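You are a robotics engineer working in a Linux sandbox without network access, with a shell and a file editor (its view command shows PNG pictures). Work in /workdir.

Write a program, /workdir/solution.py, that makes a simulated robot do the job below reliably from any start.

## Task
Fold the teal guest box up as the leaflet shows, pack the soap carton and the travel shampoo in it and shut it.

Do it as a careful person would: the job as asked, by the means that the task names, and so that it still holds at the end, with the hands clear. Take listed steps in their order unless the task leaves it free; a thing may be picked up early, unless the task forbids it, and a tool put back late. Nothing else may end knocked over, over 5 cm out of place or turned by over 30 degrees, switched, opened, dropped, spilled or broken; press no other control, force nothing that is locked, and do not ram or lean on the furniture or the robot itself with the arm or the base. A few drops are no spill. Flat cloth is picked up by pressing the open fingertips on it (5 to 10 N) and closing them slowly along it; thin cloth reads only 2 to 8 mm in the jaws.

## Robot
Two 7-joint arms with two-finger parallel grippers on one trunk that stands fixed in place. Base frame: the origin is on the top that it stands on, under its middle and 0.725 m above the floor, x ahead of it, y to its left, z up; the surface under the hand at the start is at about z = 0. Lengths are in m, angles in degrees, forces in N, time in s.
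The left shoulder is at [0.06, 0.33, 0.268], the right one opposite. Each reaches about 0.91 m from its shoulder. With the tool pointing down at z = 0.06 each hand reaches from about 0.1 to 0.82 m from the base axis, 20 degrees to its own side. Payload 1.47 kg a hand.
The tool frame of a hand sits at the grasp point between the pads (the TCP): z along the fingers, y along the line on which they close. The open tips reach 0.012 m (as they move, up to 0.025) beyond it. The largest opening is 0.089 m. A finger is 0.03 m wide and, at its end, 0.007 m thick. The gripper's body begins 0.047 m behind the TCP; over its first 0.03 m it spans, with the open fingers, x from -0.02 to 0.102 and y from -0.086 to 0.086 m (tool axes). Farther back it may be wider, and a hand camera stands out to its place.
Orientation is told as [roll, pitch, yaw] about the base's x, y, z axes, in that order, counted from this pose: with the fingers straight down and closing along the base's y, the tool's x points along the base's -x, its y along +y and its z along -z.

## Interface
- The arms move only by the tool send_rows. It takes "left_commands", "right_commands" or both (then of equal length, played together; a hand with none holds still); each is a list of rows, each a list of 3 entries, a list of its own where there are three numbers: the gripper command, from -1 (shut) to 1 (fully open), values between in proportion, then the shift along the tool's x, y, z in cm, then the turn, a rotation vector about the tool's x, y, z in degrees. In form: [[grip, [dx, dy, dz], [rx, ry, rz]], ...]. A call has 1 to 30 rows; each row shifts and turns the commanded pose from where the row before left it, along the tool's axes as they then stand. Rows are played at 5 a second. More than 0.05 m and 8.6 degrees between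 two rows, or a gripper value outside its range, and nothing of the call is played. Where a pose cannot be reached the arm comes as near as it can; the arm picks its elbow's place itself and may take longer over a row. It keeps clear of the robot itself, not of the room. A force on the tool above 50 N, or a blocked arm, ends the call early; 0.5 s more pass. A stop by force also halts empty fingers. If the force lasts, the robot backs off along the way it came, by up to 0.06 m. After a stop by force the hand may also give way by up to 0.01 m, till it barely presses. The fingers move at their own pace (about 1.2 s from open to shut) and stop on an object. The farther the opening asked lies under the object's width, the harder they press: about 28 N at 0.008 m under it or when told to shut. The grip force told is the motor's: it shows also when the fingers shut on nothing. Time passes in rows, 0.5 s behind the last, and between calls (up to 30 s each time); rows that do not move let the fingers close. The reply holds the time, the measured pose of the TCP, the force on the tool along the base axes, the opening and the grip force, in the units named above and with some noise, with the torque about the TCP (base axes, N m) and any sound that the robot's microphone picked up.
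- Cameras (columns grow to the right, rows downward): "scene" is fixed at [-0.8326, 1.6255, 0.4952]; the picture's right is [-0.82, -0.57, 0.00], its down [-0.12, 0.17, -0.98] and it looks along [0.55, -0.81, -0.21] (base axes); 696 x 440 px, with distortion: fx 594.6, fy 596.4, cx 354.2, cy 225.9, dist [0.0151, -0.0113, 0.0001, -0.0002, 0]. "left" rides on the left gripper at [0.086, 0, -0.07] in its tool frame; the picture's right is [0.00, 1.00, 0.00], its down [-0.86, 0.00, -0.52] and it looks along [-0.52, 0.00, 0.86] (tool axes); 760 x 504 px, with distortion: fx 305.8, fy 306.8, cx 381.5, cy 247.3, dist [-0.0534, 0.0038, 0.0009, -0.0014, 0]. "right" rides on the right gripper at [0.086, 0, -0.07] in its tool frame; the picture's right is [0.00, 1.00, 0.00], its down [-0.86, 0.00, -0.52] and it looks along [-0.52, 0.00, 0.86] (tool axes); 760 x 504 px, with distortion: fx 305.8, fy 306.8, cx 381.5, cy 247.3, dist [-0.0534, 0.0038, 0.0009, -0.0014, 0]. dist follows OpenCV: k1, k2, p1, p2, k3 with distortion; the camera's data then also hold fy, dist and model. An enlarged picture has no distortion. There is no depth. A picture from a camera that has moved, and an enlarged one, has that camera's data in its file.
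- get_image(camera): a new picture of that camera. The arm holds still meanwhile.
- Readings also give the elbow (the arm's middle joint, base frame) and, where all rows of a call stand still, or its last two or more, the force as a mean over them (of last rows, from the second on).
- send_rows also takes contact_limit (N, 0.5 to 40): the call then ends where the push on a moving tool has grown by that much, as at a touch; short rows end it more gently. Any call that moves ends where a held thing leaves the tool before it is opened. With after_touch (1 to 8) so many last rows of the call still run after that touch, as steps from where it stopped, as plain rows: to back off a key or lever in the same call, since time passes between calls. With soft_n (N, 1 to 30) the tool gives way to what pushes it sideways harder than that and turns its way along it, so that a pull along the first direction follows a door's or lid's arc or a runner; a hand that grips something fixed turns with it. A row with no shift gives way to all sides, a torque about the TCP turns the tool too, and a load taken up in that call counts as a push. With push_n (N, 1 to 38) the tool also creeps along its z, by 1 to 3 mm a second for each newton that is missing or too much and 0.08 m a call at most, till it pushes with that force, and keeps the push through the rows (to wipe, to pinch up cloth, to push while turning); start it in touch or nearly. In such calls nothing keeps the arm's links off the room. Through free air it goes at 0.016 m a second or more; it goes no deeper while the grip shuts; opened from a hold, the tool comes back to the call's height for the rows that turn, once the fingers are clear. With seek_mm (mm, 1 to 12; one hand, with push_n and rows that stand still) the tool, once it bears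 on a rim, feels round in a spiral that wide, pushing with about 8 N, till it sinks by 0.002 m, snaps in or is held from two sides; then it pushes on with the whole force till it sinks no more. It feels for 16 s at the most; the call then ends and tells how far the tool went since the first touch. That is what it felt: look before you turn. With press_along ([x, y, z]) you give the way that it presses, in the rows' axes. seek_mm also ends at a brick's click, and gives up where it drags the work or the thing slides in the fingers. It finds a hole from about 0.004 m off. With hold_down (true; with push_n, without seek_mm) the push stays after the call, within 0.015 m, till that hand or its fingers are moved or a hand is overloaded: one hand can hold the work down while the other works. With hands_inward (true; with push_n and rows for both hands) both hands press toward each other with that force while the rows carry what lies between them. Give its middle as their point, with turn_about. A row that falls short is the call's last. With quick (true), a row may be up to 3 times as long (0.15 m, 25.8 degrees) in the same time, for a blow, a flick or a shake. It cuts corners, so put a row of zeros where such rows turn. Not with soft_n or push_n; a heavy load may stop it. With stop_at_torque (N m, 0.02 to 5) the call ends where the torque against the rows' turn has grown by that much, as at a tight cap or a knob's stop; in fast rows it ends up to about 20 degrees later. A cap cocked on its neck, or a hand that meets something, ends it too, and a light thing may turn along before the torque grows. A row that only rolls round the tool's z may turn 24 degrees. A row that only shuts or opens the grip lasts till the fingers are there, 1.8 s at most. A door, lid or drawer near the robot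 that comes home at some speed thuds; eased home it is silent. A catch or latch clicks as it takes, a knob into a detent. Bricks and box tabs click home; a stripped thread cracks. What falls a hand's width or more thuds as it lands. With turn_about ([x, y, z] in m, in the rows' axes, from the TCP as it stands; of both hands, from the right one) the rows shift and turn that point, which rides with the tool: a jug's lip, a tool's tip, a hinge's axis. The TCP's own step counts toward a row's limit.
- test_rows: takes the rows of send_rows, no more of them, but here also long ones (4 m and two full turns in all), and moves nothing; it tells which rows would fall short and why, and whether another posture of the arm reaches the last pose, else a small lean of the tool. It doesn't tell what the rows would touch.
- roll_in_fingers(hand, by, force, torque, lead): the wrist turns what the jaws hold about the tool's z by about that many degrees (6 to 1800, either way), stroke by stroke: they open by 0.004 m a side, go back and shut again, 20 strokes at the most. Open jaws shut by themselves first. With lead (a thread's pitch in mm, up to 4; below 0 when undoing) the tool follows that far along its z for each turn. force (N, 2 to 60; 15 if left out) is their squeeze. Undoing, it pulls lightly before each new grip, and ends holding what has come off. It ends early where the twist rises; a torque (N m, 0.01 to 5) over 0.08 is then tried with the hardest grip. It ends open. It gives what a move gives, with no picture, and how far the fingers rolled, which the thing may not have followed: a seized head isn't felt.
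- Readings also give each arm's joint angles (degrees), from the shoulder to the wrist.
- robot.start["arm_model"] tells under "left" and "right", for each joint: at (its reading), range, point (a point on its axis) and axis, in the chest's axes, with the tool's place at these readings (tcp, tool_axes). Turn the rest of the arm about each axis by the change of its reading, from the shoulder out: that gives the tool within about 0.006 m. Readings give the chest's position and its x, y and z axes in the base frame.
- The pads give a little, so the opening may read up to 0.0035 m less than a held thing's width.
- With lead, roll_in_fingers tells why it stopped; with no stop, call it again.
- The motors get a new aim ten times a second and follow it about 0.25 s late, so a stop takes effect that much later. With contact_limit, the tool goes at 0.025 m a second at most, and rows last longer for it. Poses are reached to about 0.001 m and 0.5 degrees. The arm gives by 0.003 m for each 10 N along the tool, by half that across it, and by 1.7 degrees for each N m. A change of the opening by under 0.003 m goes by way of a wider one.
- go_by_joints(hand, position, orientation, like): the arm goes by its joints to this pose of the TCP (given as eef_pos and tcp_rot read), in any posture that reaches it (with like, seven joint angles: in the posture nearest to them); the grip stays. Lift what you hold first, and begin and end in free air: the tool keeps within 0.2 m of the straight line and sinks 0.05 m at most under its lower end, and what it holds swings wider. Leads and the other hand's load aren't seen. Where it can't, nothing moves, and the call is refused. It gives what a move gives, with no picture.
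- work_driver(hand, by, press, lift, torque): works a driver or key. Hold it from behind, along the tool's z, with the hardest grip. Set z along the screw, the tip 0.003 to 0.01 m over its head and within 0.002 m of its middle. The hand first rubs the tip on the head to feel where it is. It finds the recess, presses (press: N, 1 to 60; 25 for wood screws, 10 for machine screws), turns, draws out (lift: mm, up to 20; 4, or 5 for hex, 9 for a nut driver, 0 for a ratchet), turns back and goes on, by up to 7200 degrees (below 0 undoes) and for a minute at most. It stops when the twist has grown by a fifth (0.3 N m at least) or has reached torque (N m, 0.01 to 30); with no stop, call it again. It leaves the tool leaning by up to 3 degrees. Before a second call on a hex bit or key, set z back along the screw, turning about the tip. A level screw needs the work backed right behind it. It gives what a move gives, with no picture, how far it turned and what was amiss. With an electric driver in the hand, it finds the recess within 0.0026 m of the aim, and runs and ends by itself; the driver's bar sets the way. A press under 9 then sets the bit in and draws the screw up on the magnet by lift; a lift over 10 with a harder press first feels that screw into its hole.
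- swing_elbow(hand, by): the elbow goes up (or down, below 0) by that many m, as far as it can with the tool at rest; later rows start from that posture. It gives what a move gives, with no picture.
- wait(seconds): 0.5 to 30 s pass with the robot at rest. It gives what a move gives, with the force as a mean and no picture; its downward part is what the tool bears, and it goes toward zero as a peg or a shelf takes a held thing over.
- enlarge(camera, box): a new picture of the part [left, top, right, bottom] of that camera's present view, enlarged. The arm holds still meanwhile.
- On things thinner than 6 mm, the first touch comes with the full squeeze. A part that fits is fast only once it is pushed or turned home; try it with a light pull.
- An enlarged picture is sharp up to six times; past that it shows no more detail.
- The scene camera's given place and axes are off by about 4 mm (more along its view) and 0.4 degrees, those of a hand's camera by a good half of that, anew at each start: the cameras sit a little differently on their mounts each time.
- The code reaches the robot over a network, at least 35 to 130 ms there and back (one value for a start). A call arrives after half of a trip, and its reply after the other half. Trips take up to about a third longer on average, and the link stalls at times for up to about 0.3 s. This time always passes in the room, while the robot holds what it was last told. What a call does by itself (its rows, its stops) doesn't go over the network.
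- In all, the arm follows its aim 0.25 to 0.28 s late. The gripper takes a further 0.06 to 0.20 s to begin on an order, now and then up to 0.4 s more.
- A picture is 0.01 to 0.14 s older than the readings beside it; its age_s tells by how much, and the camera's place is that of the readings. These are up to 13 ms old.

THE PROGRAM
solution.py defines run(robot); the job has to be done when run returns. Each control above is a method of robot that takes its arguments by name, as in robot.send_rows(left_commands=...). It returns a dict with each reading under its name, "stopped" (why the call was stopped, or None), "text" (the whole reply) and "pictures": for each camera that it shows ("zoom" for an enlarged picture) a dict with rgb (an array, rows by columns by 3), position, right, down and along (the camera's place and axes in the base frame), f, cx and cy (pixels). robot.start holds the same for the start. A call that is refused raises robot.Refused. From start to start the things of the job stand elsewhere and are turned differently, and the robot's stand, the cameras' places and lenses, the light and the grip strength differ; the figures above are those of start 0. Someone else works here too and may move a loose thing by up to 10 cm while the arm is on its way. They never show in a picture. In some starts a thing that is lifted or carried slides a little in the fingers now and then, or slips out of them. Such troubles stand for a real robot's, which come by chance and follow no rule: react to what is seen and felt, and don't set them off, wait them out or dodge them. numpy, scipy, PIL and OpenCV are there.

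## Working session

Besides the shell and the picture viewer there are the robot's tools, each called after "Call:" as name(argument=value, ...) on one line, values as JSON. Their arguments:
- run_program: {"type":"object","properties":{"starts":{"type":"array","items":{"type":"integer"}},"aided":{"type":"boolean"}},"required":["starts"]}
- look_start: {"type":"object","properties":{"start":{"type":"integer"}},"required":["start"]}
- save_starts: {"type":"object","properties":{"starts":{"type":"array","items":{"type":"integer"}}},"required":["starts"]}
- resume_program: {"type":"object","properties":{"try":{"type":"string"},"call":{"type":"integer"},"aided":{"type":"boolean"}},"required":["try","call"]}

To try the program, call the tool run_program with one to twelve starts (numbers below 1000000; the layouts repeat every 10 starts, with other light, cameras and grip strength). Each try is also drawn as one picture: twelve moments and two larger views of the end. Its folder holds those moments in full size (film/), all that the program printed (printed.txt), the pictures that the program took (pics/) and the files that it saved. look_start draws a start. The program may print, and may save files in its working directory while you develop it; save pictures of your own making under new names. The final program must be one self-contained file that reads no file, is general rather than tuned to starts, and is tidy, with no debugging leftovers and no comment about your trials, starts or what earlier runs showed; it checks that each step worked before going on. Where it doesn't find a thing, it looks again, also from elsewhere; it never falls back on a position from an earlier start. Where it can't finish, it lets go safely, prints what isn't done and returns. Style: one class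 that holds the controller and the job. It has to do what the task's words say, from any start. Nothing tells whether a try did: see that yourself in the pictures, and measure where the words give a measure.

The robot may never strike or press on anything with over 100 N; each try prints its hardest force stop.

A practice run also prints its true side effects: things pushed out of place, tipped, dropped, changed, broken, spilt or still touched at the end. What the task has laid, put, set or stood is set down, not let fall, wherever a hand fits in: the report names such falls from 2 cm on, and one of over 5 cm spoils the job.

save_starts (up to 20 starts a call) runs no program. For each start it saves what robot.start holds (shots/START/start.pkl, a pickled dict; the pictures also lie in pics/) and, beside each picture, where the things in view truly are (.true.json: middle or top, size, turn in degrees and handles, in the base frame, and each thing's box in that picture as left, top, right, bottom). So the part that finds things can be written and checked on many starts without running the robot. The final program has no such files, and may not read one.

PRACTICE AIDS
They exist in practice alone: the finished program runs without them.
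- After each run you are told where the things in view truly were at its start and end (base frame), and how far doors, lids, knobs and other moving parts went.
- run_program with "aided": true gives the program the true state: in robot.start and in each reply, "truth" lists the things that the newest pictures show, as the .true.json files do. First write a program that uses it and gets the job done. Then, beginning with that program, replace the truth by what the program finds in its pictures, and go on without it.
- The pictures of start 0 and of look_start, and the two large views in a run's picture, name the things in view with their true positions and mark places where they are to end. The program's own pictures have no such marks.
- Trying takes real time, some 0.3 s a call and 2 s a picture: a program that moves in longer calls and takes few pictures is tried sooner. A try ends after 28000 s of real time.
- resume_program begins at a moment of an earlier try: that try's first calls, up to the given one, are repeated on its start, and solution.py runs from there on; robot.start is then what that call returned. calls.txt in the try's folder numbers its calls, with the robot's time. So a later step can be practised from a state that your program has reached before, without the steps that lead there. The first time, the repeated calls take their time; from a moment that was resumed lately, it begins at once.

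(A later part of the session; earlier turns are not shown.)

View /tmp/sheet_051_b.png

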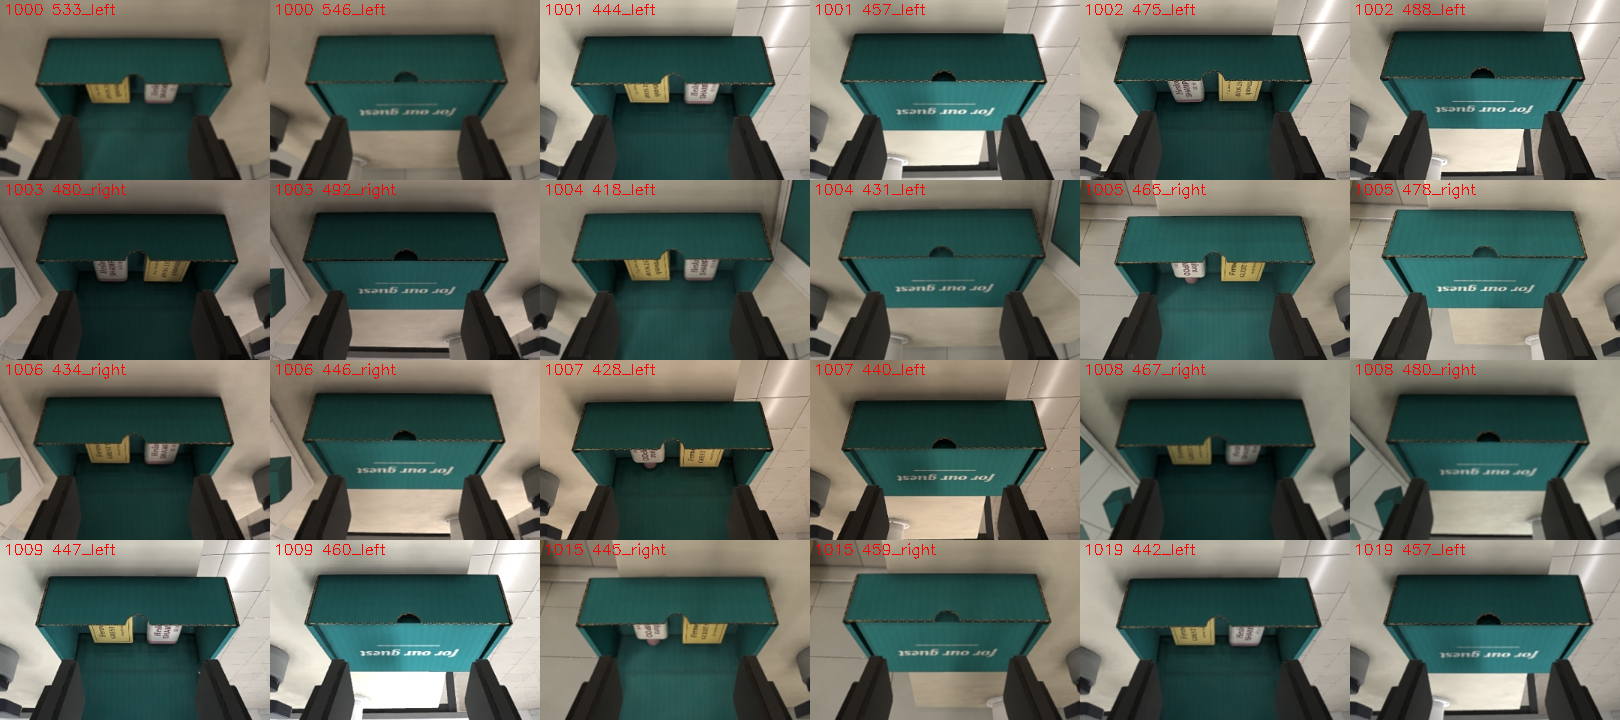

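```bash
cd /workdir; for s in 1000 1004 1005 1009; do echo == $s; grep -v -E "^[0-9]+ [0-9.]+ s (send_rows|get_image|go_by_joints|test_rows|swing_elbow|wait)$" runs/051_start$s/calls.txt | head; cat runs/051_start$s/printed.txt; done; sed -n 260,612p solution.py
```

```text
== 1000
Looking again: a finger came down on the shampoo.
The box is folded, packed and shut.
== 1004
The box is folded, packed and shut.
== 1005
The box is folded, packed and shut.
== 1009
The box is folded, packed and shut.

    def measured(self, hand, gap=None):
        gap = self.width(hand) if gap is None else gap
        axes = Rotation.from_euler("xyz", self.reply[hand + "_tcp_rot"], degrees=True).as_matrix() @ tool(-X)
        return Pose(np.array(self.reply[hand + "_eef_pos"]) + axes[:, 2] * finger_length(gap), axes, gap)

    def width(self, hand):
        return float(np.clip(self.reply[hand + "_gripper_width"], 0.0, OPEN))

    def force(self, hand):
        return np.array(self.reply[hand + "_ft_force"])

    def joints(self, hand):
        return np.array(self.reply[hand + "_joint angles"], float)

    def off_aim(self, hand):
        return np.linalg.norm(self.measured(hand, self.aim[hand].gap).tip - self.aim[hand].tip)

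    def listen(self, reply):
        """Counts the clicks that a reply tells of, and passes it on."""
        self.clicks += sum(line.count("click") for line in reply["text"].splitlines() if "heard" in line)
        return reply

    def resync(self, hand):
        """After a touch the commanded pose is known only roughly, till the next move by joints."""
        self.aim[hand] = self.measured(hand, self.aim[hand].gap)

    # ------------------------------------------------------------------ the arms' postures

    def roomy(self, hand):
        return self.room[hand] > 0.55

    def shoulder(self, hand):
        return self.chest + self.arm_model[hand]["point"][0]

    def chain(self, hand, joints):
        """TCP, tool axes, and a point and the direction of each joint's axis."""
        model = self.arm_model[hand]
        own_axes = np.array(model["axis"]) / np.linalg.norm(model["axis"], axis=1)[:, None]
        steps = Rotation.from_rotvec(own_axes * np.radians(joints - np.array(model["at"]))[:, None]).as_matrix()
        frame, origin, points, axes = np.eye(3), self.chest, [], []
        for point, axis, step in zip(np.array(model["point"]), own_axes, steps):
            points.append(origin + frame @ point)
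            axes.append(frame @ axis)
            origin, frame = origin + frame @ (point - step @ point), frame @ step
        return origin + frame @ model["tcp"], frame @ np.array(model["tool_axes"]).T, np.array(points), np.array(axes)

    def crowding(self, hand, joints):
        """By how much (m) the arm reaches towards a wall, the camera pole or a joint's end."""
        tcp, _, points, axes = self.chain(hand, joints)
        room = max(self.room[hand], SIDE[hand] * tcp[1])
        across = abs(axes[3][1])
        elbow = SIDE[hand] * points[3][1] + 0.1 * across + 0.05 * np.sqrt(1.0 - min(across, 1.0) ** 2)
        upper_arm = SIDE[hand] * (0.25 * points[1][1] + 0.75 * points[2][1]) + 0.05
        limbs = np.array([points[2], points[3], (points[3] + points[4]) / 2, points[4]]) - POLE[0]
        along = unit(POLE[1] - POLE[0])
        from_pole = np.linalg.norm(limbs - np.outer(limbs @ along, along), axis=1)
        low, high = np.array(self.arm_model[hand]["range"]).T
        ends = (np.maximum(low - joints, joints - high) + 4.0) * 0.002
        behind = -0.1 - 0.8 * max(points[3][2] - 0.35, 0.0) - points[3][0]
        line = unit(points[5] - points[1])
        sideways = unit(np.cross(Z, line)) @ unit(np.cross(np.cross(line, points[3] - points[1]), line))
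        swung = 0.3 * (abs(sideways) - sind(MOST_SWING))
        folded = 0.205 - np.linalg.norm((points[6] - points[0])[:2])
        twisted = 0.0003 * (abs(joints[2]) - 90)
        return np.r_[elbow - room, upper_arm - room, behind, swung, [0.11, 0.14, 0.09, 0.09] - from_pole, folded, twisted, ends]

    def solve(self, hand, joints, pose, steps, aside=None):
        """The posture at `pose` that takes the least motion, or has the elbow `aside` m out of the arm's plane."""
        for _ in range(steps):
            tcp, frame, points, axes = self.chain(hand, joints)
            error = np.r_[tcp_of(pose) - tcp, Rotation.from_matrix(pose.axes @ frame.T).as_rotvec()]
            jacobian = np.vstack([np.cross(axes, tcp - points).T, axes.T])
            if aside is not None:
                inward = SIDE[hand] * unit(np.cross(points[5] - points[1], Z))
                error = np.r_[error, aside - inward @ (points[3] - points[1])]
                jacobian = np.vstack([jacobian, np.cross(axes, points[3] - points) @ inward * (np.arange(7) < 3)])
            step = np.degrees(jacobian.T @ np.linalg.solve(jacobian @ jacobian.T + 1e-5 * np.eye(len(error)), error))
            joints = joints + step * min(1.0, 25 / np.abs(step).max(initial=1e-9))
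        return joints

    def worst_crowding(self, hand, joints, poses):
        """The most that the arm is crowded as rows lead it through the poses."""
        worst = -1.0
        for pose in poses:
            joints = self.solve(hand, joints, pose, 2)
            worst = max(worst, self.crowding(hand, joints).max())
        missed = np.linalg.norm(self.chain(hand, joints)[0] - tcp_of(poses[-1]))
        return worst if missed < 0.003 else worst + 1.0

    def wrist_angle(self, hand, pose):
        """The camera's bearing from the arm's own plane; the wrist cannot turn through 180 degrees."""
        upright = Rotation.align_vectors([-Z], [pose.axes[:, 2]])[0].as_matrix() @ pose.axes
        return wrap(heading(upright[:, 0]) - heading(pose.tip - self.shoulder(hand)))

    def best_posture(self, hand, poses):
        """The crowding, and an elbow-up posture at the first pose swung as far as all the poses need."""
        bearing = -SIDE[hand] * heading(poses[0].tip - self.shoulder(hand))
        seed = np.array([bearing, -10.0, 0.0, 140.0, 0.0, 50.0, SIDE[hand] * self.wrist_angle(hand, poses[0])])
        upright, found = self.solve(hand, seed, poses[0], 10, 0.0), []
        for offsets in ((0.0, 0.03, 0.06, 0.09, 0.12, 0.15, 0.18), (-0.04, -0.08, -0.12)):
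            joints = upright
            for aside in offsets:
                joints = self.solve(hand, joints, poses[0], 6, aside)
                if abs(joints[2]) > 90:
                    joints = joints * [1, -1, 1, 1, 1, 1, 1] + [180, 0, 180, 0, 0, 0, 0]
                joints[::2] = wrap(joints[::2])
                found.append((self.worst_crowding(hand, joints, poses), joints))
                if found[-1][0] < -0.005:
                    return found[-1]
        return min(found, key=lambda option: option[0])

    # ------------------------------------------------------------------ moving

    @staticmethod
    def row(last, pose):
        shift = 100 * last.axes.T @ (tcp_of(pose) - tcp_of(last))
        twist = Rotation.from_matrix(last.axes.T @ pose.axes).as_rotvec(degrees=True)
        return [float(np.clip(2 * pose.gap / OPEN - 1, -1, 1)), shift.tolist(), twist.tolist()]

    def play(self, paths, resumes=4, **options):
        """Plays {hand: [Pose, ...]}, a row for each pose. Returns why it stopped, or None.

        It goes on after a stop that is no obstacle: card leaving the fingers, or a jolt on the holding hand.
        """
        count = max(len(path) for path in paths.values())
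        paths = {hand: list(path) + [path[-1]] * (count - len(path)) for hand, path in paths.items()}
        if self.holder in paths:
            self.holder = None
        for first in range(0, count, 30):
            commands = {}
            for hand, path in paths.items():
                poses = [self.aim[hand]] + path[first:first + 30]
                commands[hand + "_commands"] = [self.row(*pair) for pair in zip(poses, poses[1:])]
                self.aim[hand] = poses[-1]
            self.reply = self.listen(self.robot.send_rows(**commands, **options))
            stopped = self.reply["stopped"]
            if not stopped:
                continue
            jolted, at_row = f"({self.holder} hand)" in stopped, re.search(r"row (\d+)", stopped)
            if resumes and at_row and (jolted or "left the tool" in stopped):
                row = first + int(at_row[1]) - 1
                self.aim.update({hand: self.measured(hand, path[row].gap) for hand, path in paths.items()})
                if jolted:
                    self.resync(self.holder)
                    self.press_on(self.holder)
                return self.play({hand: self.line(self.aim[hand], [path[row]], 0.04) + path[row + 1:]
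                                  for hand, path in paths.items()}, resumes - 1, **options)
            for hand in paths:
                self.resync(hand)
            return stopped
        return None

    @staticmethod
    def line(start, goals, speed=0.2, spin=40.0):
        """Rows along straight lines from `start` through the poses `goals`."""
        path = []
        for goal in goals:
            twist = Rotation.from_matrix(start.axes.T @ goal.axes).as_rotvec()
            angle = np.linalg.norm(twist)
            length = np.linalg.norm(goal.tip - start.tip)
            swing = length + 0.025 * angle + abs(finger_length(goal.gap) - finger_length(start.gap))
            time = max(length / speed, swing / 0.24, np.degrees(angle) / spin, abs(goal.gap - start.gap) / 0.07)
            count = max(1, int(np.ceil(time / ROW_TIME - 1e-6)))
            for share in np.arange(1, count + 1) / count:
                path.append(Pose(start.tip + (goal.tip - start.tip) * share,
                                 start.axes @ Rotation.from_rotvec(twist * share).as_matrix(),
                                 start.gap + (goal.gap - start.gap) * share))
            start = goal
        return path

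    def move(self, hand, *goals, speed=0.2, spin=40.0, **options):
        return self.play({hand: self.line(self.aim[hand], goals, speed, spin)}, **options)

    def shifted(self, hand, by):
        return self.aim[hand]._replace(tip=self.aim[hand].tip + by)

    def set_gap(self, hand, gap):
        """Opens or shuts the fingers with their tips staying at their height."""
        goal = self.aim[hand]._replace(gap=gap)
        return self.play({hand: self.line(self.aim[hand], [goal]) + [goal] * 2})

    def rise(self, hand, height):
        """Lifts the fingertips straight up to at least `height`."""
        if self.aim[hand].tip[2] < height - 0.002:
            self.move(hand, self.shifted(hand, Z * (height - self.aim[hand].tip[2])))
        self.true_up(hand)

    def true_up(self, hand):
        """In free air: takes out what touches and rows that fell short have left of an error."""
        twist = Rotation.from_matrix(self.aim[hand].axes.T @ self.measured(hand).axes).magnitude()
        if self.off_aim(hand) + 0.05 * twist > 0.0018:
            self.by_joints(hand, self.aim[hand], self.joints(hand))

    def at_arms_length(self, hand, pose, least):
        outward = (pose.tip - self.shoulder(hand)) * [1, 1, 0]
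        tip = pose.tip + unit(outward) * max(0.0, least - np.linalg.norm(outward))
        return pose._replace(tip=tip - X * max(0.0, tip[0] - max(self.front_limit(hand), pose.tip[0])))

    def front_limit(self, hand):
        return CARRY_LIMIT if self.held and self.held.hand == hand else np.inf

    def level_path(self, hand, goal):
        """Rows to `goal` that pass round the arm's own base and turn the wrist the way it can go."""
        start, shoulder = self.aim[hand], self.shoulder(hand)
        wrist = [self.wrist_angle(hand, pose) for pose in (start, goal)]
        bearing = [heading(pose.tip - shoulder) for pose in (start, goal)]
        reach = [np.linalg.norm((pose.tip - shoulder)[:2]) for pose in (start, goal)]
        yaw = wrist[1] - wrist[0] + bearing[1] - bearing[0]
        lean = Rotation.from_matrix(start.axes.T @ turn(Z, -yaw) @ goal.axes).as_rotvec()
        stages = []
        for share in np.linspace(0, 1, 2 + int(max(abs(yaw), 3 * abs(bearing[1] - bearing[0])) / 40))[1:]:
            axes = turn(Z, yaw * share) @ start.axes @ Rotation.from_rotvec(lean * share).as_matrix()
            stage = Pose(start.tip + (goal.tip - start.tip) * share, axes, goal.gap)
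            stages.append(self.at_arms_length(hand, stage, min(0.26, *reach)))
        return self.line(start._replace(gap=goal.gap), stages)

    def by_joints(self, hand, pose, posture):
        """Goes to the pose in the posture nearest to `posture`. False if the arm finds no way."""
        orientation = Rotation.from_matrix(pose.axes @ tool(-X).T).as_euler("xyz", degrees=True)
        try:
            self.reply = self.listen(self.robot.go_by_joints(hand=hand, position=tcp_of(pose).tolist(),
                                                             orientation=orientation.tolist(), like=posture.tolist()))
        except self.robot.Refused:
            return False
        self.aim[hand], self.holder = pose, None if self.holder == hand else self.holder
        return True

    def joint_route(self, hand, across, posture):
        """Stations on or above the rows `across`, with postures, between which the arm sags and swings out least."""
        routes, now = [], self.joints(hand)
        allowed = max(0.0, *(self.crowding(hand, joints).max() for joints in (now, posture)))
        for count, anew, reach in ((1, False, 0.265), (2, False, 0.265), (2, True, 0.265), (3, False, 0.265), (3, True, 0.265),
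                                   (2, True, 0.33), (3, True, 0.33), (5, False, 0.265), (5, True, 0.265), (5, True, 0.31)):
            stations = [self.at_arms_length(hand, lifted(across[max(len(across) * k // count - 1, 0)], 0.01), reach)
                        for k in range(1, count)]
            if reach > 0.3 and any(np.linalg.norm(pose.tip - self.aim[OTHER[hand]].tip) < 0.2 for pose in stations):
                continue
            postures = [self.best_posture(hand, [station])[1] if anew else
                        self.solve(hand, now + (posture - now) * (k + 1) / count, station, 6)
                        for k, station in enumerate(stations)] + [posture]
            passed = [first + share * (second - first) for first, second in zip([now] + postures, postures)
                      for share in (0.25, 0.5, 0.75, 1.0)]
            track = np.array([self.chain(hand, joints)[0] for joints in [now] + passed])
            sag = track[[0, -1], 2].min() - track[:, 2].min()
            overhang = track[:, 0].max() - max(self.front_limit(hand) + 0.008, *track[[0, -1], 0])
            crowding = max(self.crowding(hand, joints).max() for joints in passed) - allowed
            trouble = max(sag - 0.008, crowding - 0.006, overhang / 2)
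            routes.append((max(trouble, 0.0) + 0.001 * count, sag, list(zip(stations + across[-1:], postures))))
            if trouble < 0.002:
                break
        return min(routes, key=lambda route: route[0])[1:]

    def travel(self, hand, goal, height, then=()):
        """Up to `height`, across, and down to `goal`, in a posture that also suits the poses `then`."""
        self.rise(hand, height)
        above = goal._replace(tip=np.r_[goal.tip[:2], max(height, goal.tip[2])])
        across = self.level_path(hand, above)
        down = self.line(above, [goal]) if above.tip[2] > goal.tip[2] else []
        last = then[-1] if then else goal
        ahead = down + self.line(goal, [*then, last._replace(tip=np.r_[last.tip[:2], max(height, 0.1, last.tip[2])])])
        if self.worst_crowding(hand, self.joints(hand), across + ahead) < 0.002:
            stopped = self.play({hand: across + down})
        else:
            if abs(self.aim[hand].gap - goal.gap) > 0.001:
                self.play({hand: self.line(self.aim[hand], [self.aim[hand]._replace(gap=goal.gap)])})
            posture = self.best_posture(hand, [above] + ahead)[1]
            sag, route = self.joint_route(hand, across, posture)
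            if sag > 0.02 and height < 0.15:
                return self.travel(hand, goal, height + max(sag, 0.04), then)
            arrived = [self.by_joints(hand, *station) for station in route][-1]
            if not arrived:
                detour = Pose(np.array([0.29, SIDE[hand] * 0.3, max(0.2, height)]), tool(X), goal.gap)
                self.by_joints(hand, detour, self.best_posture(hand, [detour])[1])
                if not any(self.by_joints(hand, pose, posture) for pose in (above, lifted(above, 0.06), lifted(above, 0.14))):
                    raise Failed(f"the {hand} arm finds no way")
            stopped = self.reply["stopped"] or (self.move(hand, goal) if self.aim[hand].tip[2] > goal.tip[2] + 1e-4 else None)
        if not stopped and 0.004 < self.off_aim(hand) < 0.015:
            self.true_up(hand)
        if stopped or self.off_aim(hand) > 0.006:
            self.resync(hand)
            raise Failed(f"the {hand} arm did not get where it was sent")

    def reachable(self, hand, pose):
        """Asks the robot whether some posture of the arm reaches the pose."""
        text = self.robot.test_rows(**{hand + "_commands": [self.row(self.aim[hand], pose)]})["text"]
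        return "fall short" not in text or "another posture" in text

    def park(self, hand, y=0.25):
        side = SIDE[hand]
        camera = side * Y if y < 0.3 else X
        self.travel(hand, Pose(np.array([0.29, side * y, 0.12]), tool(camera), self.aim[hand].gap), 0.1)

    def touch_down(self, hand, floor=-0.003, speed=0.015):
        """Lowers the hand gently till it touches, but no lower than `floor`. True at a touch."""
        last = self.aim[hand]
        stopped = self.move(hand, self.shifted(hand, Z * (floor - last.tip[2])), speed=speed, contact_limit=3)
        self.aim[hand] = last._replace(tip=np.r_[last.tip[:2], self.aim[hand].tip[2]])
        return bool(stopped)

    def press_against(self, hand, direction, most, force=6.0):
        """Steps along the table till an edge pushes back with `force`. False if none does within `most`."""
        gone, table = 0.0, self.measured(hand).tip[2]
        while gone < most:
            bearing, risen = max(self.force(hand)[2], 0.0), self.measured(hand).tip[2] - table
            missing = force + np.dot(self.force(hand), direction) + 0.5 * bearing
            if missing < 0 and risen < 0.0006:
                return True
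            step = np.clip(missing * 0.0004, 0.0006 * (missing > 0), 0.0025)
            sink = min(risen, 0.001) if risen >= 0.0006 else -0.0003 * max(bearing - 3.5, 0.0)
            self.play({hand: [self.shifted(hand, direction * step - Z * sink)] * 3})
            gone += max(step, 0.001)
        return missing < 2

    def hold_down(self, hand, point, axes):
        """Pins the card to the table with shut fingers; the push stays till the hand is moved."""
        low = Pose(point + Z * 0.008, axes, 0.0)
        self.travel(hand, lifted(low, 0.082), 0.09, then=[low])
        posture = self.solve(hand, self.joints(hand), low, 6)
        if abs(posture[1]) < 15 and abs(posture[2]) > 60:       # so near the shoulder's singularity the arm trembles
            self.by_joints(hand, self.aim[hand], self.solve(hand, self.joints(hand), self.aim[hand], 8, 0.15))
        self.move(hand, low)
        self.touch_down(hand)
        self.press_on(hand)

    def press_on(self, hand):
        self.move(hand, self.shifted(hand, -Z * 0.0003 * max(12 - self.force(hand)[2], 0)), speed=0.008)
        for _ in range(3):
            if not self.play({hand: [self.aim[hand]] * 5}, push_n=18, hold_down=True):
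                break
        self.resync(hand)
        self.holder = hand

    def ease(self, hand, points):
        """How far (m) points lie inside the part of the table where an upright hand works easily."""
        points = np.asarray(points)[..., :2]
        own, other = (np.linalg.norm(points - self.shoulder(h)[:2], axis=-1) for h in (hand, OTHER[hand]))
        nearest = 0.22 if self.roomy(hand) else 0.25
        return np.minimum.reduce([own - nearest, 0.6 - own, other - 0.22, np.linalg.norm(points, axis=-1) - 0.14,
                                  points[..., 0] - 0.11, 0.33 - points[..., 0]])

    def body_clearance(self, pose):
        """How far (m) a hand stays from the arms' bases and the camera pole, and before the gap between them."""
        outline, wrist = hand_outline(pose), drawn_back(pose, 0.25).tip
        bases = [np.linalg.norm((outline - self.shoulder(hand))[:, :2], axis=1).min() - 0.08 for hand in HANDS]
        pole = np.linalg.norm(outline[:, :2] - [0.005, 0.0], axis=1).min() - 0.058
        return min(*bases, pole, max(wrist[0] + 0.02, abs(wrist[1]) - 0.45))

    def make_room(self, hand, *points):
        """Parks the other hand if it is near the way of this one to the points."""
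        other, tip = OTHER[hand], self.aim[OTHER[hand]].tip
        needed, most = max(SIDE[other] * point[1] for point in points) + 0.17, 0.5 if self.roomy(other) else 0.345
        if tip[0] > 0.1 and SIDE[other] * tip[1] < min(needed, most - 0.005):
```

```bash
cd /workdir; ls dev dev/src; cat dev/build.py; cat dev/e.py | head -80; cat dev/ed.py
```

```text
dev:
ang.py
base.py
build.py
cam.py
e.py
e_drop.py
ed.py
fake.py
fw.py
kin.py
lg.sh
lib.py
lid.sh
mk.sh
off.py
p_reach.py
sheet.py
sol_final_051.txt
src
src_033
src_033b
src_034
src_036
src_037
src_039
src_040
src_041
src_043
src_044
src_046
src_048
src_049
src_050
src_051
src_pre41
v

dev/src:
00_head.py
10_arms.py
20_card.py
25_see.py
30_look.py
40_flat.py
50_walls.py
60_items.py
70_lid.py
80_job.py
90_dbg.py
#!/usr/bin/env python3
"""build.py main.py : dev build;  build.py --final : final build"""
import sys,glob,os
os.chdir('/workdir')
final=sys.argv[1]=='--final'
out=''
for f in sorted(glob.glob('dev/src/[0-8]*.py')): out+=open(f).read()
if final:
    out=''.join(l for l in out.splitlines(True) if not l.rstrip().endswith('#dbg'))
    out=out.rstrip('\n')+'\n\n\ndef run(robot):\n    Job(robot).do()\n'
else:
    out+=open('dev/src/90_dbg.py').read()+'\nFAKE = False\n'+open(sys.argv[1]).read()
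open('solution.py','w').write(out); compile(out,'solution.py','exec'); print(len(out.splitlines()),'lines')
import os, re, sys, traceback
PEEK = set()
def run(robot):
    j = Job(robot)
    try: j.do()
    except Exception as e:
        j.log(traceback.format_exc()); print('CRASH', j.robot.n, repr(e))
import glob
def find(a):
    fs=[f for f in sorted(glob.glob('/workdir/dev/src/*.py')) if a in open(f).read()]
    assert len(fs)==1,(fs,a[:80]); return fs[0]
def sub(a,b):
    f=find(a); s=open(f).read(); assert s.count(a)==1,(f,s.count(a),a[:80]); open(f,'w').write(s.replace(a,b))
def between(a,b,new):
    """replace from start of a up to (not including) b; b=None -> end of file"""
    f=find(a); s=open(f).read(); i=s.index(a); j=len(s) if b is None else s.index(b,i+1); open(f,'w').write(s[:i]+new+s[j:])
```

```bash
cd /workdir; cat dev/src/90_dbg.py; ls runs/049_start*/ | head -30; cat dev/lg.sh; for r in 047 048 049 050; do for d in runs/${r}_start*; do f=$(ls $d/*.txt | grep -v -E "calls|printed"); [ -n "$f" ] && grep -H -i -E "STOP.*(force|overload|50)" $f | grep -v -i "touch" | cut -c1-260; done; done | head -40
```

```text
    # ---- dev only
    def dbg_init(self):
        import time, pickle
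        np.set_printoptions(precision=4, suppress=True, linewidth=200)
        self.t0 = time.time(); self.shots = []; self.truth = {}; self.verbose = True
        self.scene = self.robot.start.get('pictures', {}).get('scene'); self.press = ''; self.fresh = set()
        job = self
        class Count:
            def __init__(s, r): s.r = r; s.start = r.start; s.Refused = r.Refused; s.n = 0
            def __getattr__(s, k):
                f = getattr(s.r, k)
                def g(**kw):
                    s.n += 1; r = f(**kw); job.note(r)
                    if k == 'get_image' and not FAKE: job.save_look(r, kw['camera'])
                    return r
                return g
        self.robot = Count(self.robot); self.note(self.robot.start)
    def note(self, r):
        for t in r.get('truth', []): self.truth[t['name'].replace('teal guest box ', '')] = t
        if 'clock' not in r: return
        for l in r.get('text', '').split('\n'):
            if l.startswith('hardest press') and l != self.press: self.press = l; print('!!!!', l)
    def dbg_row(self, paths, options):
        import time, sys
        f = sys._getframe(1); names = []
        while f and len(names) < 3:
            if f.f_code.co_name not in ('play', 'move', '<lambda>', 'run'): names.append(f.f_code.co_name)
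            f = f.f_back
            if f and f.f_code.co_name == 'run': break
        for h in paths:
            m = self.measured(h, self.aim[h].gap); e = 1000 * (m.tip - self.aim[h].tip)
            ea = np.degrees(np.linalg.norm(Rotation.from_matrix(m.axes.T @ self.aim[h].axes).as_rotvec()))
            loc = '' if self.centre is None else np.round(1000 * self.axes.T @ (m.tip - self.centre), 1)
            c = self.crowding(h, self.joints(h))
            o = OTHER[h]; fo = self.force(o); fo = f" O={fo.round().astype(int)}" if len(paths) == 1 and np.linalg.norm(fo) > 2.5 else ''
            self.log(f"[{self.robot.n} {self.reply['clock']:.0f}s] {'<'.join(names)} {h[0]} p={m.tip.round(3)} b={loc} e={e.round(1)}/{ea:.0f} F={self.reply[h+'_ft_force']} w={1000*self.width(h):.1f}" + fo
                  + (f" CROWD{c.argmax()}={c.max():.3f}" if c.max() > 0.004 and c.argmax() < 9 else '') + f" j={self.joints(h).round().astype(int)}" , (self.reply['stopped'] or '').replace('the force on the tool changed by as much as was asked', 'touch').split(';')[0].split('(the read')[0][11:90],
                  *[l for l in self.reply['text'].split('\n') if any(w in l for w in ('sound', 'short', 'heard', 'click'))])
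    def log(self, *a):
        t = ' '.join(str(x) for x in a)
        with open('log.txt', 'a') as f: f.write(t + '\n')
        if '<test' not in t and ('blocked' in t or 'short' in t or 'its limit' in t or 'click' in t): print(t[:50], t[-70:])
    def true_state(self):
        K = self.truth; t = K['teal guest box']
        names = {'front wall': 'front', 'back wall': 'back', 'lid': 'lid', 'tuck flap': 'tuck'}
        for w, s in (('left', -1), ('right', 1)):
            for a, b in (('front ear',) * 2, ('back ear',) * 2, ('outer wall', 'outer'), ('wall top', 'rim'), ('inner wall', 'inner'), ('lid wing', 'wing')): names[w + ' ' + a] = (b, s)
        return t, {k: K[n]['now'] for n, k in names.items() if n in self.fresh and n in K}
    def dbg_state(self, tag):
        nm = lambda k: k[:2].upper() if isinstance(k, str) else ''.join(w[0] for w in k[0].split()) + '+-'[k[1] < 0]
        if self.centre is None: return self.log(f'   ({self.robot.n}) {tag} no box')
        if 'teal guest box' not in self.truth:
            return self.log(f'   ({self.robot.n}) {tag} at {self.place().round(3)}', ' '.join(f'{nm(k)}={v:.0f}' for k, v in self.folds.items() if abs(v) > 3), self.lost or '')
        t, F = self.true_state(); e = 1000 * self.axes.T @ (self.centre - t['centre'])
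        its = [f"{k}:{(1000 * (v.centre - self.truth[n]['centre']))[:2].round().astype(int)}" for k, n in (('soap', 'soap carton'), ('shampoo', 'travel shampoo')) for v in [self.items.get(k)] if v and n in self.fresh and n in self.truth and tag == 'survey']
        self.log(f"   ({self.robot.n}) {tag} err {e[0]:.1f} {e[1]:.1f} {wrap(self.place()[2] - t['yaw']):.1f}", ' '.join(f'{nm(k)}{self.folds[k] - v:+.0f}' for k, v in F.items() if abs(self.folds[k] - v) > 4.5), *its, self.lost or '')
    def dbg_look(self, found, n, in_view):
        self.dbg_state(f"{'ok' if found >= max(18, GOOD_FIT * n) else 'REJ'} {found}/{n}({in_view})")
    def peek(self, tag, cam):
        if PEEK and tag in PEEK: self.listen(self.robot.get_image(camera=cam))
    def save_look(self, r, cam):
        import pickle, os, sys
        f = sys._getframe(2); tag = f.f_locals['tag'] if f.f_code.co_name == 'peek' else ''
        while not tag or tag.endswith('<'):
            f = f.f_back; n = f.f_code.co_name
            if n in ('confirm', '<listcomp>'): continue
            tag += n + '<' * (n in ('check_box', 'check_item', 'overview'))
        c = dict(r['pictures'][cam]); rgb = c.pop('rgb'); self.fresh = {t['name'].replace('teal guest box ', '') for t in r.get('truth', [])}
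        os.makedirs('looks', exist_ok=True)
        cv2.imwrite(f'looks/{self.robot.n:03d}.png', rgb[..., ::-1], [cv2.IMWRITE_PNG_COMPRESSION, 1])
        pickle.dump(dict(tag=tag, hand=cam, cam=c, truth=r.get('truth'), known=dict(self.truth), centre=self.centre, axes=self.axes, folds=dict(self.folds), last_seen=dict(self.last_seen), mounts=dict(self.mounts),
                         locked=list(self.locked), items={k: tuple(v) for k, v in self.items.items()}, poses={h: tuple(self.measured(h)) for h in HANDS}, joints={h: self.joints(h) for h in HANDS}), open(f'looks/{self.robot.n:03d}.pkl', 'wb'))
        self.angles(r, tag)
    def angles(self, r, tag=''):
        o = []
        for t in sorted(r.get('truth', []), key=lambda t: t['name']):
            n = t['name'].split()
            if 'now' in t and abs(t['now']) > 1.5: o.append(''.join(w[0] for w in n[3:]).upper() + ('g' if n[-1] == 'wing' else '') + f"={t['now']:.0f}")
            if t['name'] == 'teal guest box': o.insert(0, f"box={t['centre']} yaw={t['yaw']} tilt={t['tilt']}")
        self.log(f'   <{self.robot.n}> {tag}:', ' '.join(o))
runs/049_start600/:
calls.txt
film
film.png
log.txt
looks
pics
printed.txt
solution.py

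runs/049_start601/:
calls.txt
film
film.png
log.txt
looks
pics
printed.txt
solution.py

runs/049_start602/:
calls.txt
film
film.png
log.txt
looks
pics
printed.txt
solution.py

#!/bin/bash
# lg.sh RUN FROM TO [grep -v pattern]; env J=1 keeps joints, P=1 keeps p
L=/workdir/runs/$1/log.txt
awk -v a=$2 -v b=$3 '{s=$0; if(s ~ /^ *[\[<][0-9]/){sub(/^ *[\[<]/,"",s); n=s+0} if(n>=a&&n<=b)print}' $L | if [ -z "$P" ]; then sed 's/p=\[[^]]*\] //'; else sed 's/ b=\[[^]]*\]//'; fi | if [ -z "$J" ]; then sed 's/ j=\[[^]]*\]//'; else cat; fi | sed 's/<once//; s/<repeat//; s/<set_up_walls//; s/^\[\([0-9]*\) [0-9]*s\]/\1/; s/  */ /g; s/, /,/g; s/\[ /[/g; s/ \]/]/g' | grep -v "${4:-ZZZ}" | cut -c1-${W:-170}
```

```bash
cd /workdir; for r in 047 048 049 050; do for d in runs/${r}_start*; do grep -H -i -E "limit|blocked|overload" $d/log.txt | sed 's/ j=\[[^]]*\]//; s/runs\///; s/\/log.txt//' | cut -c1-260; done; done | head -50
```

```text
048_start503:[222 329s] touch_down<lever<fold_flap l p=[ 0.286  0.208 -0.   ] b=[230.7  -0.7  -0.2] e=[ 0.7 -0.6  1.8]/0 F=[1.1, -0.6, -0.2] w=0.2 row 3 (left hand): the force on the tool passed its limit at 50 N 
048_start503:[308 466s] touch_down<lever<fold_flap r p=[ 0.291 -0.257  0.   ] b=[-230.5    0.9    0. ] e=[-0.9  0.9  2. ]/0 F=[0.3, -0.6, 2.1] w=0.0 row 3 (right hand): the force on the tool passed its limit at 50 N 
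048_start504:[83 132s] fold_flap<crease_once<raise_a_handle r p=[ 0.127 -0.039  0.019] b=[-77.4 -37.9  19. ] e=[ 1.3 -1.3 10.9]/1 F=[-0.4, -2.3, 9.1] w=0.0 O=[ 1 -1  4] row 29 (right hand): the force on the tool passed its limit at 52 N 
048_start507:[129 210s] touch_down<lever<fold_flap l p=[ 0.288  0.231 -0.   ] b=[230.8   0.   -0.2] e=[-0.  -0.6  1.8]/0 F=[0.2, 0.7, 0.2] w=0.0 row 3 (left hand): the force on the tool passed its limit at 50 N 
049_start603:[330 578s] stroke_down<roll_side<lock_side l p=[0.292 0.058 0.013] b=[87.7 -3.4 13.2] e=[3.4 0.2 7.2]/0 F=[-0.1, -0.6, 0.0] w=6.8 row 8 (left hand): the force on the tool passed its limit at 50 N  heard: click, click
050_start700:[196 340s] crease_rim<repeat<crease_rim_till_it_stays l p=[0.29  0.176 0.02 ] b=[149.3  -0.2  20.2] e=[ 0.2  1.  12.7]/2 F=[0.0, 0.3, 0.2] w=1.6 row 22 (right hand): the force on the tool passed its limit at 50 N 
050_start703:[281 456s] fold_flap<crease_once<step r p=[ 0.3   -0.236  0.02 ] b=[-212.8   -1.    19.6] e=[  2.9 -47.7 -18. ]/0 F=[0.2, -0.8, 0.7] w=0.0 O=[0 2 4] row 5 (left hand): the force on the tool passed its limit at 50 N 
050_start709:[49 79s] drag<raise_a_handle<repeat l p=[0.193 0.118 0.001] b=[-38.1 -35.2   1.2] e=[13.2 97.2  4. ]/1 F=[-1.1, -0.6, 4.6] w=89.0 row 7 (left hand): the force on the tool passed its limit at 50 N 
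050_start709:[66 101s] drag<raise_a_handle<repeat l p=[0.178 0.114 0.002] b=[-35.9 -20.5   1.7] e=[ 0.4 69.6  4.5]/1 F=[-0.3, -0.2, 2.5] w=89.0 row 7 (left hand): the force on the tool passed its limit at 50 N 
050_start709:[189 290s] touch_down<lever<fold_flap l p=[ 0.288  0.255 -0.   ] b=[230.8   0.8  -0.1] e=[-0.8 -0.6  1.9]/0 F=[0.0, 0.0, -0.3] w=0.0 row 5 (left hand): the force on the tool passed its limit at 50 N 
```

```bash
cd /workdir; tail -c 200 dev/src/60_items.py | cat -A | tail -3; echo >> dev/src/60_items.py; python3 dev/build.py --final; diff solution.py dev/sol_final_051.txt; grep -n -B2 "# -----------" solution.py | grep -v "^--" | awk 'NR%3==2' | cut -c1-60; cp solution.py dev/sol_final_052.txt
```

```text
), lambda: self.place_in_box(name) is not None and name not in self.fallen,$
                        f"the {name} could not be packed", tries=9)$
            self.packed[name] = self.place_in_box(name)$
1971 lines
1753d1752
< 
258-
286-
371-
613-            self.park(other, 0.25 if needed < 0.25 else 
664-
755-
953-
1031-
1095-
1427-            self.crease_rim_till_it_stays(side)
1575-
1753-
1899-
```

```bash
cd /workdir; tail -c 120 dev/src/10_arms.py | cat -A | tail -2; head -2 dev/src/20_card.py; tail -c 120 dev/src/40_flat.py | cat -A | tail -2; head -2 dev/src/50_walls.py; echo >> dev/src/10_arms.py; echo >> dev/src/40_flat.py; python3 dev/build.py --final; diff solution.py dev/sol_final_051.txt; grep -n -B1 "# -----------" solution.py | grep -v "^--" | cut -c1-110; cp solution.py dev/sol_final_052.txt
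```

```text
min(needed, most - 0.005):$
            self.park(other, 0.25 if needed < 0.25 else np.clip(needed + 0.04, 0.345, most))$
    # ------------------------------------------------------------------ the box's shape

      self.crease_till_it_stays((flap, side), self.fold_flap, BOX_WORK)$
            self.crease_rim_till_it_stays(side)$
    # ------------------------------------------------------------------ setting up the walls

1973 lines
614d613
< 
1429d1427
< 
1755d1752
< 
258-
259:    # ------------------------------------------------------------------ readings
286-
287:    # ------------------------------------------------------------------ the arms' postures
371-
372:    # ------------------------------------------------------------------ moving
614-
615:    # ------------------------------------------------------------------ the box's shape
665-
666:    # ------------------------------------------------------------------ reading pictures
756-
757:    # ------------------------------------------------------------------ finding the box
954-
955:    # ------------------------------------------------------------------ finding soap and shampoo
1032-
1033:    # ------------------------------------------------------------------ looking
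1096-
1097:    # ------------------------------------------------------------------ creasing the flat blank
1429-
1430:    # ------------------------------------------------------------------ setting up the walls
1577-
1578:    # ------------------------------------------------------------------ soap and shampoo
1755-
1756:    # ------------------------------------------------------------------ the lid
1901-
1902:    # ------------------------------------------------------------------ the job
```

Call:
run_program(starts=[2030,2041,2052,2063,2074,2085,2096,2107,2118,2129,2133,2147], aided=false)

```text
start 2030: the program ran to its end; ended at 786 s after 439 calls; force stops 2, the hardest at 50 N; side effects: none; picture: runs/052_start2030/film.png
truly, at the start (base frame, m): teal guest box middle [0.079, 0.174, 0.001], turned -95.0 degrees; soap carton middle [0.087, 0.579, 0.012], turned -83.0 degrees; teal guest box inside top [0.083, 0.173, 0.002], turned -95.0 degrees; travel shampoo middle [0.196, -0.111, 0.011], turned 179.0 degrees; leaflet middle [0.484, 0.3, 0.133], turned -74.0 degrees; teal guest box tuck flap middle [0.335, 0.153, 0.001], turned to -0.0 degrees (shut 90.0, open 0.0); teal guest box right lid wing middle [0.246, 0.056, 0.001], turned to 0.0 degrees (shut 90.0, open 0.0); teal guest box lid middle [0.252, 0.16, 0.001], turned to -0.0 degrees (shut 90.0, open 0.0); teal guest box left lid wing middle [0.262, 0.264, 0.001], turned to 0.0 degrees (shut 90.0, open 0.0); teal guest box right back ear middle [0.155, 0.053, 0.001], turned to 0.0 degrees (shut 90.0, open 0.0); teal guest box back wall middle [0.166, 0.167, 0.001], turned to -0.0 degrees (shut 90.0, open 0.0); teal guest box left back ear middle [0.173, 0.281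, 0.001], turned to 0.0 degrees (shut 90.0, open 0.0)
truly, at the end (base frame, m): teal guest box middle [0.269, 0.119, 0.001], turned 177.0 degrees; teal guest box lid middle [0.269, 0.115, 0.057], turned to 95.2 degrees (shut 90.0, open 0.0); teal guest box back wall middle [0.266, 0.059, 0.03], turned to 86.8 degrees (shut 90.0, open 0.0); teal guest box left wall top middle [0.358, 0.114, 0.059], turned to 87.0 degrees (shut 90.0, open 0.0); teal guest box front wall middle [0.272, 0.179, 0.03], turned to 87.6 degrees (shut 90.0, open 0.0); teal guest box tuck flap middle [0.272, 0.174, 0.029], turned to 83.9 degrees (shut 90.0, open 0.0); teal guest box left back ear middle [0.355, 0.08, 0.03], turned to 89.5 degrees (shut 90.0, open 0.0); teal guest box left lid wing middle [0.351, 0.111, 0.035], turned to 90.8 degrees (shut 90.0, open 0.0); teal guest box left inner wall middle [0.355, 0.114, 0.031], turned to 92.3 degrees (shut 90.0, open 0.0); teal guest box right wall top middle [0.18, 0.124, 0.059], turned to 88.1 degrees (shut 90.0, open 0.0); teal guest box left outer wall middle [0.36, 0.114, 0.03], turned to 89.5 degrees (shut 90.0, open 0.0); leaflet middle [0.484, 0.3, 0.133], turned -74.0 degrees; teal guest box right lid wing middle [0.186, 0.12, 0.035], turned to 89.9 degrees (shut 90.0, open 0.0); teal guest box right inner wall middle [0.183, 0.124, 0.031], turned to 91.2 degrees (shut 90.0, open 0.0); teal guest box right outer wall middle [0.178, 0.124, 0.03], turned to 89.5 degrees (shut 90.0, open 0.0)
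truly, parts that move: teal guest box tuck flap turns from 90 (shut) to 0 (open) degrees: -0 at the start, -1.3 to 106.6 on the way, 83.9 at the end; teal guest box right lid wing turns from 90 (shut) to 0 (open) degrees: 0 at the start, 0 to 172 on the way, 89.9 at the end; teal guest box lid turns from 90 (shut) to 0 (open) degrees: -0 at the start, -48.9 to 95.2 on the way, 95.2 at the end; teal guest box left lid wing turns from 90 (shut) to 0 (open) degrees: 0 at the start, 0 to 172 on the way, 90.8 at the end; teal guest box right back ear turns from 90 (shut) to 0 (open) degrees: 0 at the start, 0 to 164.8 on the way, 89.5 at the end; teal guest box back wall turns from 90 (shut) to 0 (open) degrees: -0 at the start, -0.2 to 89.2 on the way, 86.8 at the end; teal guest box left back ear turns from 90 (shut) to 0 (open) degrees: 0 at the start, 0 to 164.3 on the way, 89.5 at the end; teal guest box right inner wall turns from 90 (shut) to 0 (open) degrees: 0 at the start, 0 to 106.5 on the way, 91.2 at the end
The box is folded, packed and shut.

start 2041: the program ran to its end; ended at 746 s after 393 calls; force stops 4, the hardest at 56 N; side effects: none; picture: runs/052_start2041/film.png
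truly, at the start (base frame, m): teal guest box middle [0.199, 0.208, 0.001], turned 73.0 degrees; soap carton middle [0.16, -0.071, 0.012], turned 161.0 degrees; teal guest box inside top [0.195, 0.209, 0.002], turned 73.0 degrees; travel shampoo middle [0.102, 0.669, 0.011], turned 112.0 degrees; teal guest box left front ear middle [0.246, 0.074, 0.001], turned to -0.0 degrees (shut 90.0, open 0.0); teal guest box front wall middle [0.282, 0.182, 0.001], turned to 0.0 degrees (shut 90.0, open 0.0); teal guest box right front ear middle [0.315, 0.292, 0.001], turned to -0.0 degrees (shut 90.0, open 0.0); teal guest box right lid wing middle [0.062, 0.36, 0.001], turned to 0.0 degrees (shut 90.0, open 0.0)
truly, at the end (base frame, m): teal guest box middle [0.271, 0.116, 0.001], turned 176.0 degrees; teal guest box lid middle [0.271, 0.112, 0.057], turned to 95.0 degrees (shut 90.0, open 0.0); teal guest box back wall middle [0.267, 0.056, 0.03], turned to 87.1 degrees (shut 90.0, open 0.0); teal guest box left wall top middle [0.36, 0.11, 0.059], turned to 89.0 degrees (shut 90.0, open 0.0); teal guest box front wall middle [0.275, 0.175, 0.03], turned to 87.4 degrees (shut 90.0, open 0.0); teal guest box tuck flap middle [0.275, 0.17, 0.029], turned to 84.2 degrees (shut 90.0, open 0.0); teal guest box left back ear middle [0.357, 0.076, 0.03], turned to 89.5 degrees (shut 90.0, open 0.0); teal guest box left lid wing middle [0.353, 0.107, 0.035], turned to 91.7 degrees (shut 90.0, open 0.0); teal guest box left inner wall middle [0.357, 0.11, 0.031], turned to 90.3 degrees (shut 90.0, open 0.0); teal guest box right wall top middle [0.183, 0.122, 0.059], turned to 89.0 degrees (shut 90.0, open 0.0); teal guest box left outer wall middle [0.362, 0.11, 0.03],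 turned to 89.5 degrees (shut 90.0, open 0.0); teal guest box right inner wall middle [0.186, 0.121, 0.031], turned to 90.3 degrees (shut 90.0, open 0.0); teal guest box right outer wall middle [0.18, 0.122, 0.03], turned to 89.5 degrees (shut 90.0, open 0.0)
truly, parts that move: teal guest box left front ear turns from 90 (shut) to 0 (open) degrees: -0 at the start, -71.4 to 168 on the way, 89.5 at the end; teal guest box front wall turns from 90 (shut) to 0 (open) degrees: 0 at the start, 0 to 161.5 on the way, 87.4 at the end; teal guest box right front ear turns from 90 (shut) to 0 (open) degrees: -0 at the start, -71.4 to 167.6 on the way, 89.5 at the end; teal guest box right lid wing turns from 90 (shut) to 0 (open) degrees: 0 at the start, -1.5 to 172 on the way, 89.8 at the end; teal guest box left inner wall turns from 90 (shut) to 0 (open) degrees: 0 at the start, 0 to 105.6 on the way, 90.3 at the end; teal guest box left wall top turns from 90 (shut) to 0 (open) degrees: 0 at the start, -3.2 to 98.9 on the way, 89 at the end; teal guest box left outer wall turns from 90 (shut) to 0 (open) degrees: -0 at the start, -0 to 91.5 on the way, 89.5 at the end; teal guest box left back ear turns from 90 (shut) to 0 (open) degrees: 0 at the start, 0 to 161.2 on the way, 89.5 at the end
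The box is folded, packed and shut.

start 2052: the program ran to its end; ended at 849 s after 488 calls; force stops 10, the hardest at 58 N; side effects: none; picture: runs/052_start2052/film.png
truly, at the start (base frame, m): teal guest box middle [0.145, 0.098, 0.001], turned 108.0 degrees; soap carton middle [0.165, -0.169, 0.012], turned -92.0 degrees; teal guest box inside top [0.141, 0.097, 0.002], turned 108.0 degrees; travel shampoo middle [0.163, 0.458, 0.011], turned -7.0 degrees; teal guest box left front ear middle [0.262, 0.016, 0.001], turned to -0.0 degrees (shut 90.0, open 0.0); teal guest box front wall middle [0.227, 0.125, 0.001], turned to 0.0 degrees (shut 90.0, open 0.0); teal guest box left outer wall middle [0.182, -0.016, 0.001], turned to -0.0 degrees (shut 90.0, open 0.0); teal guest box left wall top middle [0.191, -0.046, 0.001], turned to -0.0 degrees (shut 90.0, open 0.0); teal guest box left inner wall middle [0.201, -0.075, 0.001], turned to 0.0 degrees (shut 90.0, open 0.0); teal guest box right front ear middle [0.191, 0.233, 0.001], turned to -0.0 degrees (shut 90.0, open 0.0)
truly, at the end (base frame, m): teal guest box middle [0.274, 0.116, 0.001], turned 176.0 degrees; teal guest box lid middle [0.273, 0.111, 0.057], turned to 96.1 degrees (shut 90.0, open 0.0); teal guest box back wall middle [0.269, 0.056, 0.03], turned to 85.9 degrees (shut 90.0, open 0.0); teal guest box left wall top middle [0.362, 0.11, 0.059], turned to 89.2 degrees (shut 90.0, open 0.0); teal guest box front wall middle [0.278, 0.176, 0.03], turned to 87.6 degrees (shut 90.0, open 0.0); teal guest box tuck flap middle [0.278, 0.17, 0.029], turned to 82.9 degrees (shut 90.0, open 0.0); teal guest box left back ear middle [0.359, 0.075, 0.03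], turned to 89.5 degrees (shut 90.0, open 0.0); teal guest box left lid wing middle [0.355, 0.106, 0.035], turned to 90.9 degrees (shut 90.0, open 0.0); teal guest box left inner wall middle [0.359, 0.11, 0.031], turned to 90.0 degrees (shut 90.0, open 0.0); teal guest box right wall top middle [0.185, 0.123, 0.059], turned to 88.7 degrees (shut 90.0, open 0.0); teal guest box left outer wall middle [0.364, 0.109, 0.03], turned to 89.5 degrees (shut 90.0, open 0.0); teal guest box right inner wall middle [0.188, 0.123, 0.031], turned to 90.6 degrees (shut 90.0, open 0.0); teal guest box right outer wall middle [0.183, 0.123, 0.03], turned to 89.5 degrees (shut 90.0, open 0.0)
truly, parts that move: teal guest box left front ear turns from 90 (shut) to 0 (open) degrees: -0 at the start, -69.4 to 169.8 on the way, 89.5 at the end; teal guest box front wall turns from 90 (shut) to 0 (open) degrees: 0 at the start, 0 to 160.8 on the way, 87.6 at the end; teal guest box left outer wall turns from 90 (shut) to 0 (open) degrees: -0 at the start, -0 to 90.5 on the way, 89.5 at the end; teal guest box left wall top turns from 90 (shut) to 0 (open) degrees: -0 at the start, -3.5 to 101.7 on the way, 89.2 at the end; teal guest box left inner wall turns from 90 (shut) to 0 (open) degrees: 0 at the start, 0 to 104.4 on the way, 90 at the end; teal guest box right front ear turns from 90 (shut) to 0 (open) degrees: -0 at the start, -69.4 to 172 on the way, 89.5 at the end; teal guest box left back ear turns from 90 (shut) to 0 (open) degrees: 0 at the start, 0 to 163.4 on the way, 89.5 at the end; teal guest box left lid wing turns from 90 (shut) to 0 (open) degrees: 0 at the start, 0 to 172 on the way, 90.9 at the end
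The box is folded, packed and shut.

start 2063: the program ran to its end; ended at 821 s after 482 calls; force stops 0; side effects: none; picture: runs/052_start2063/film.png
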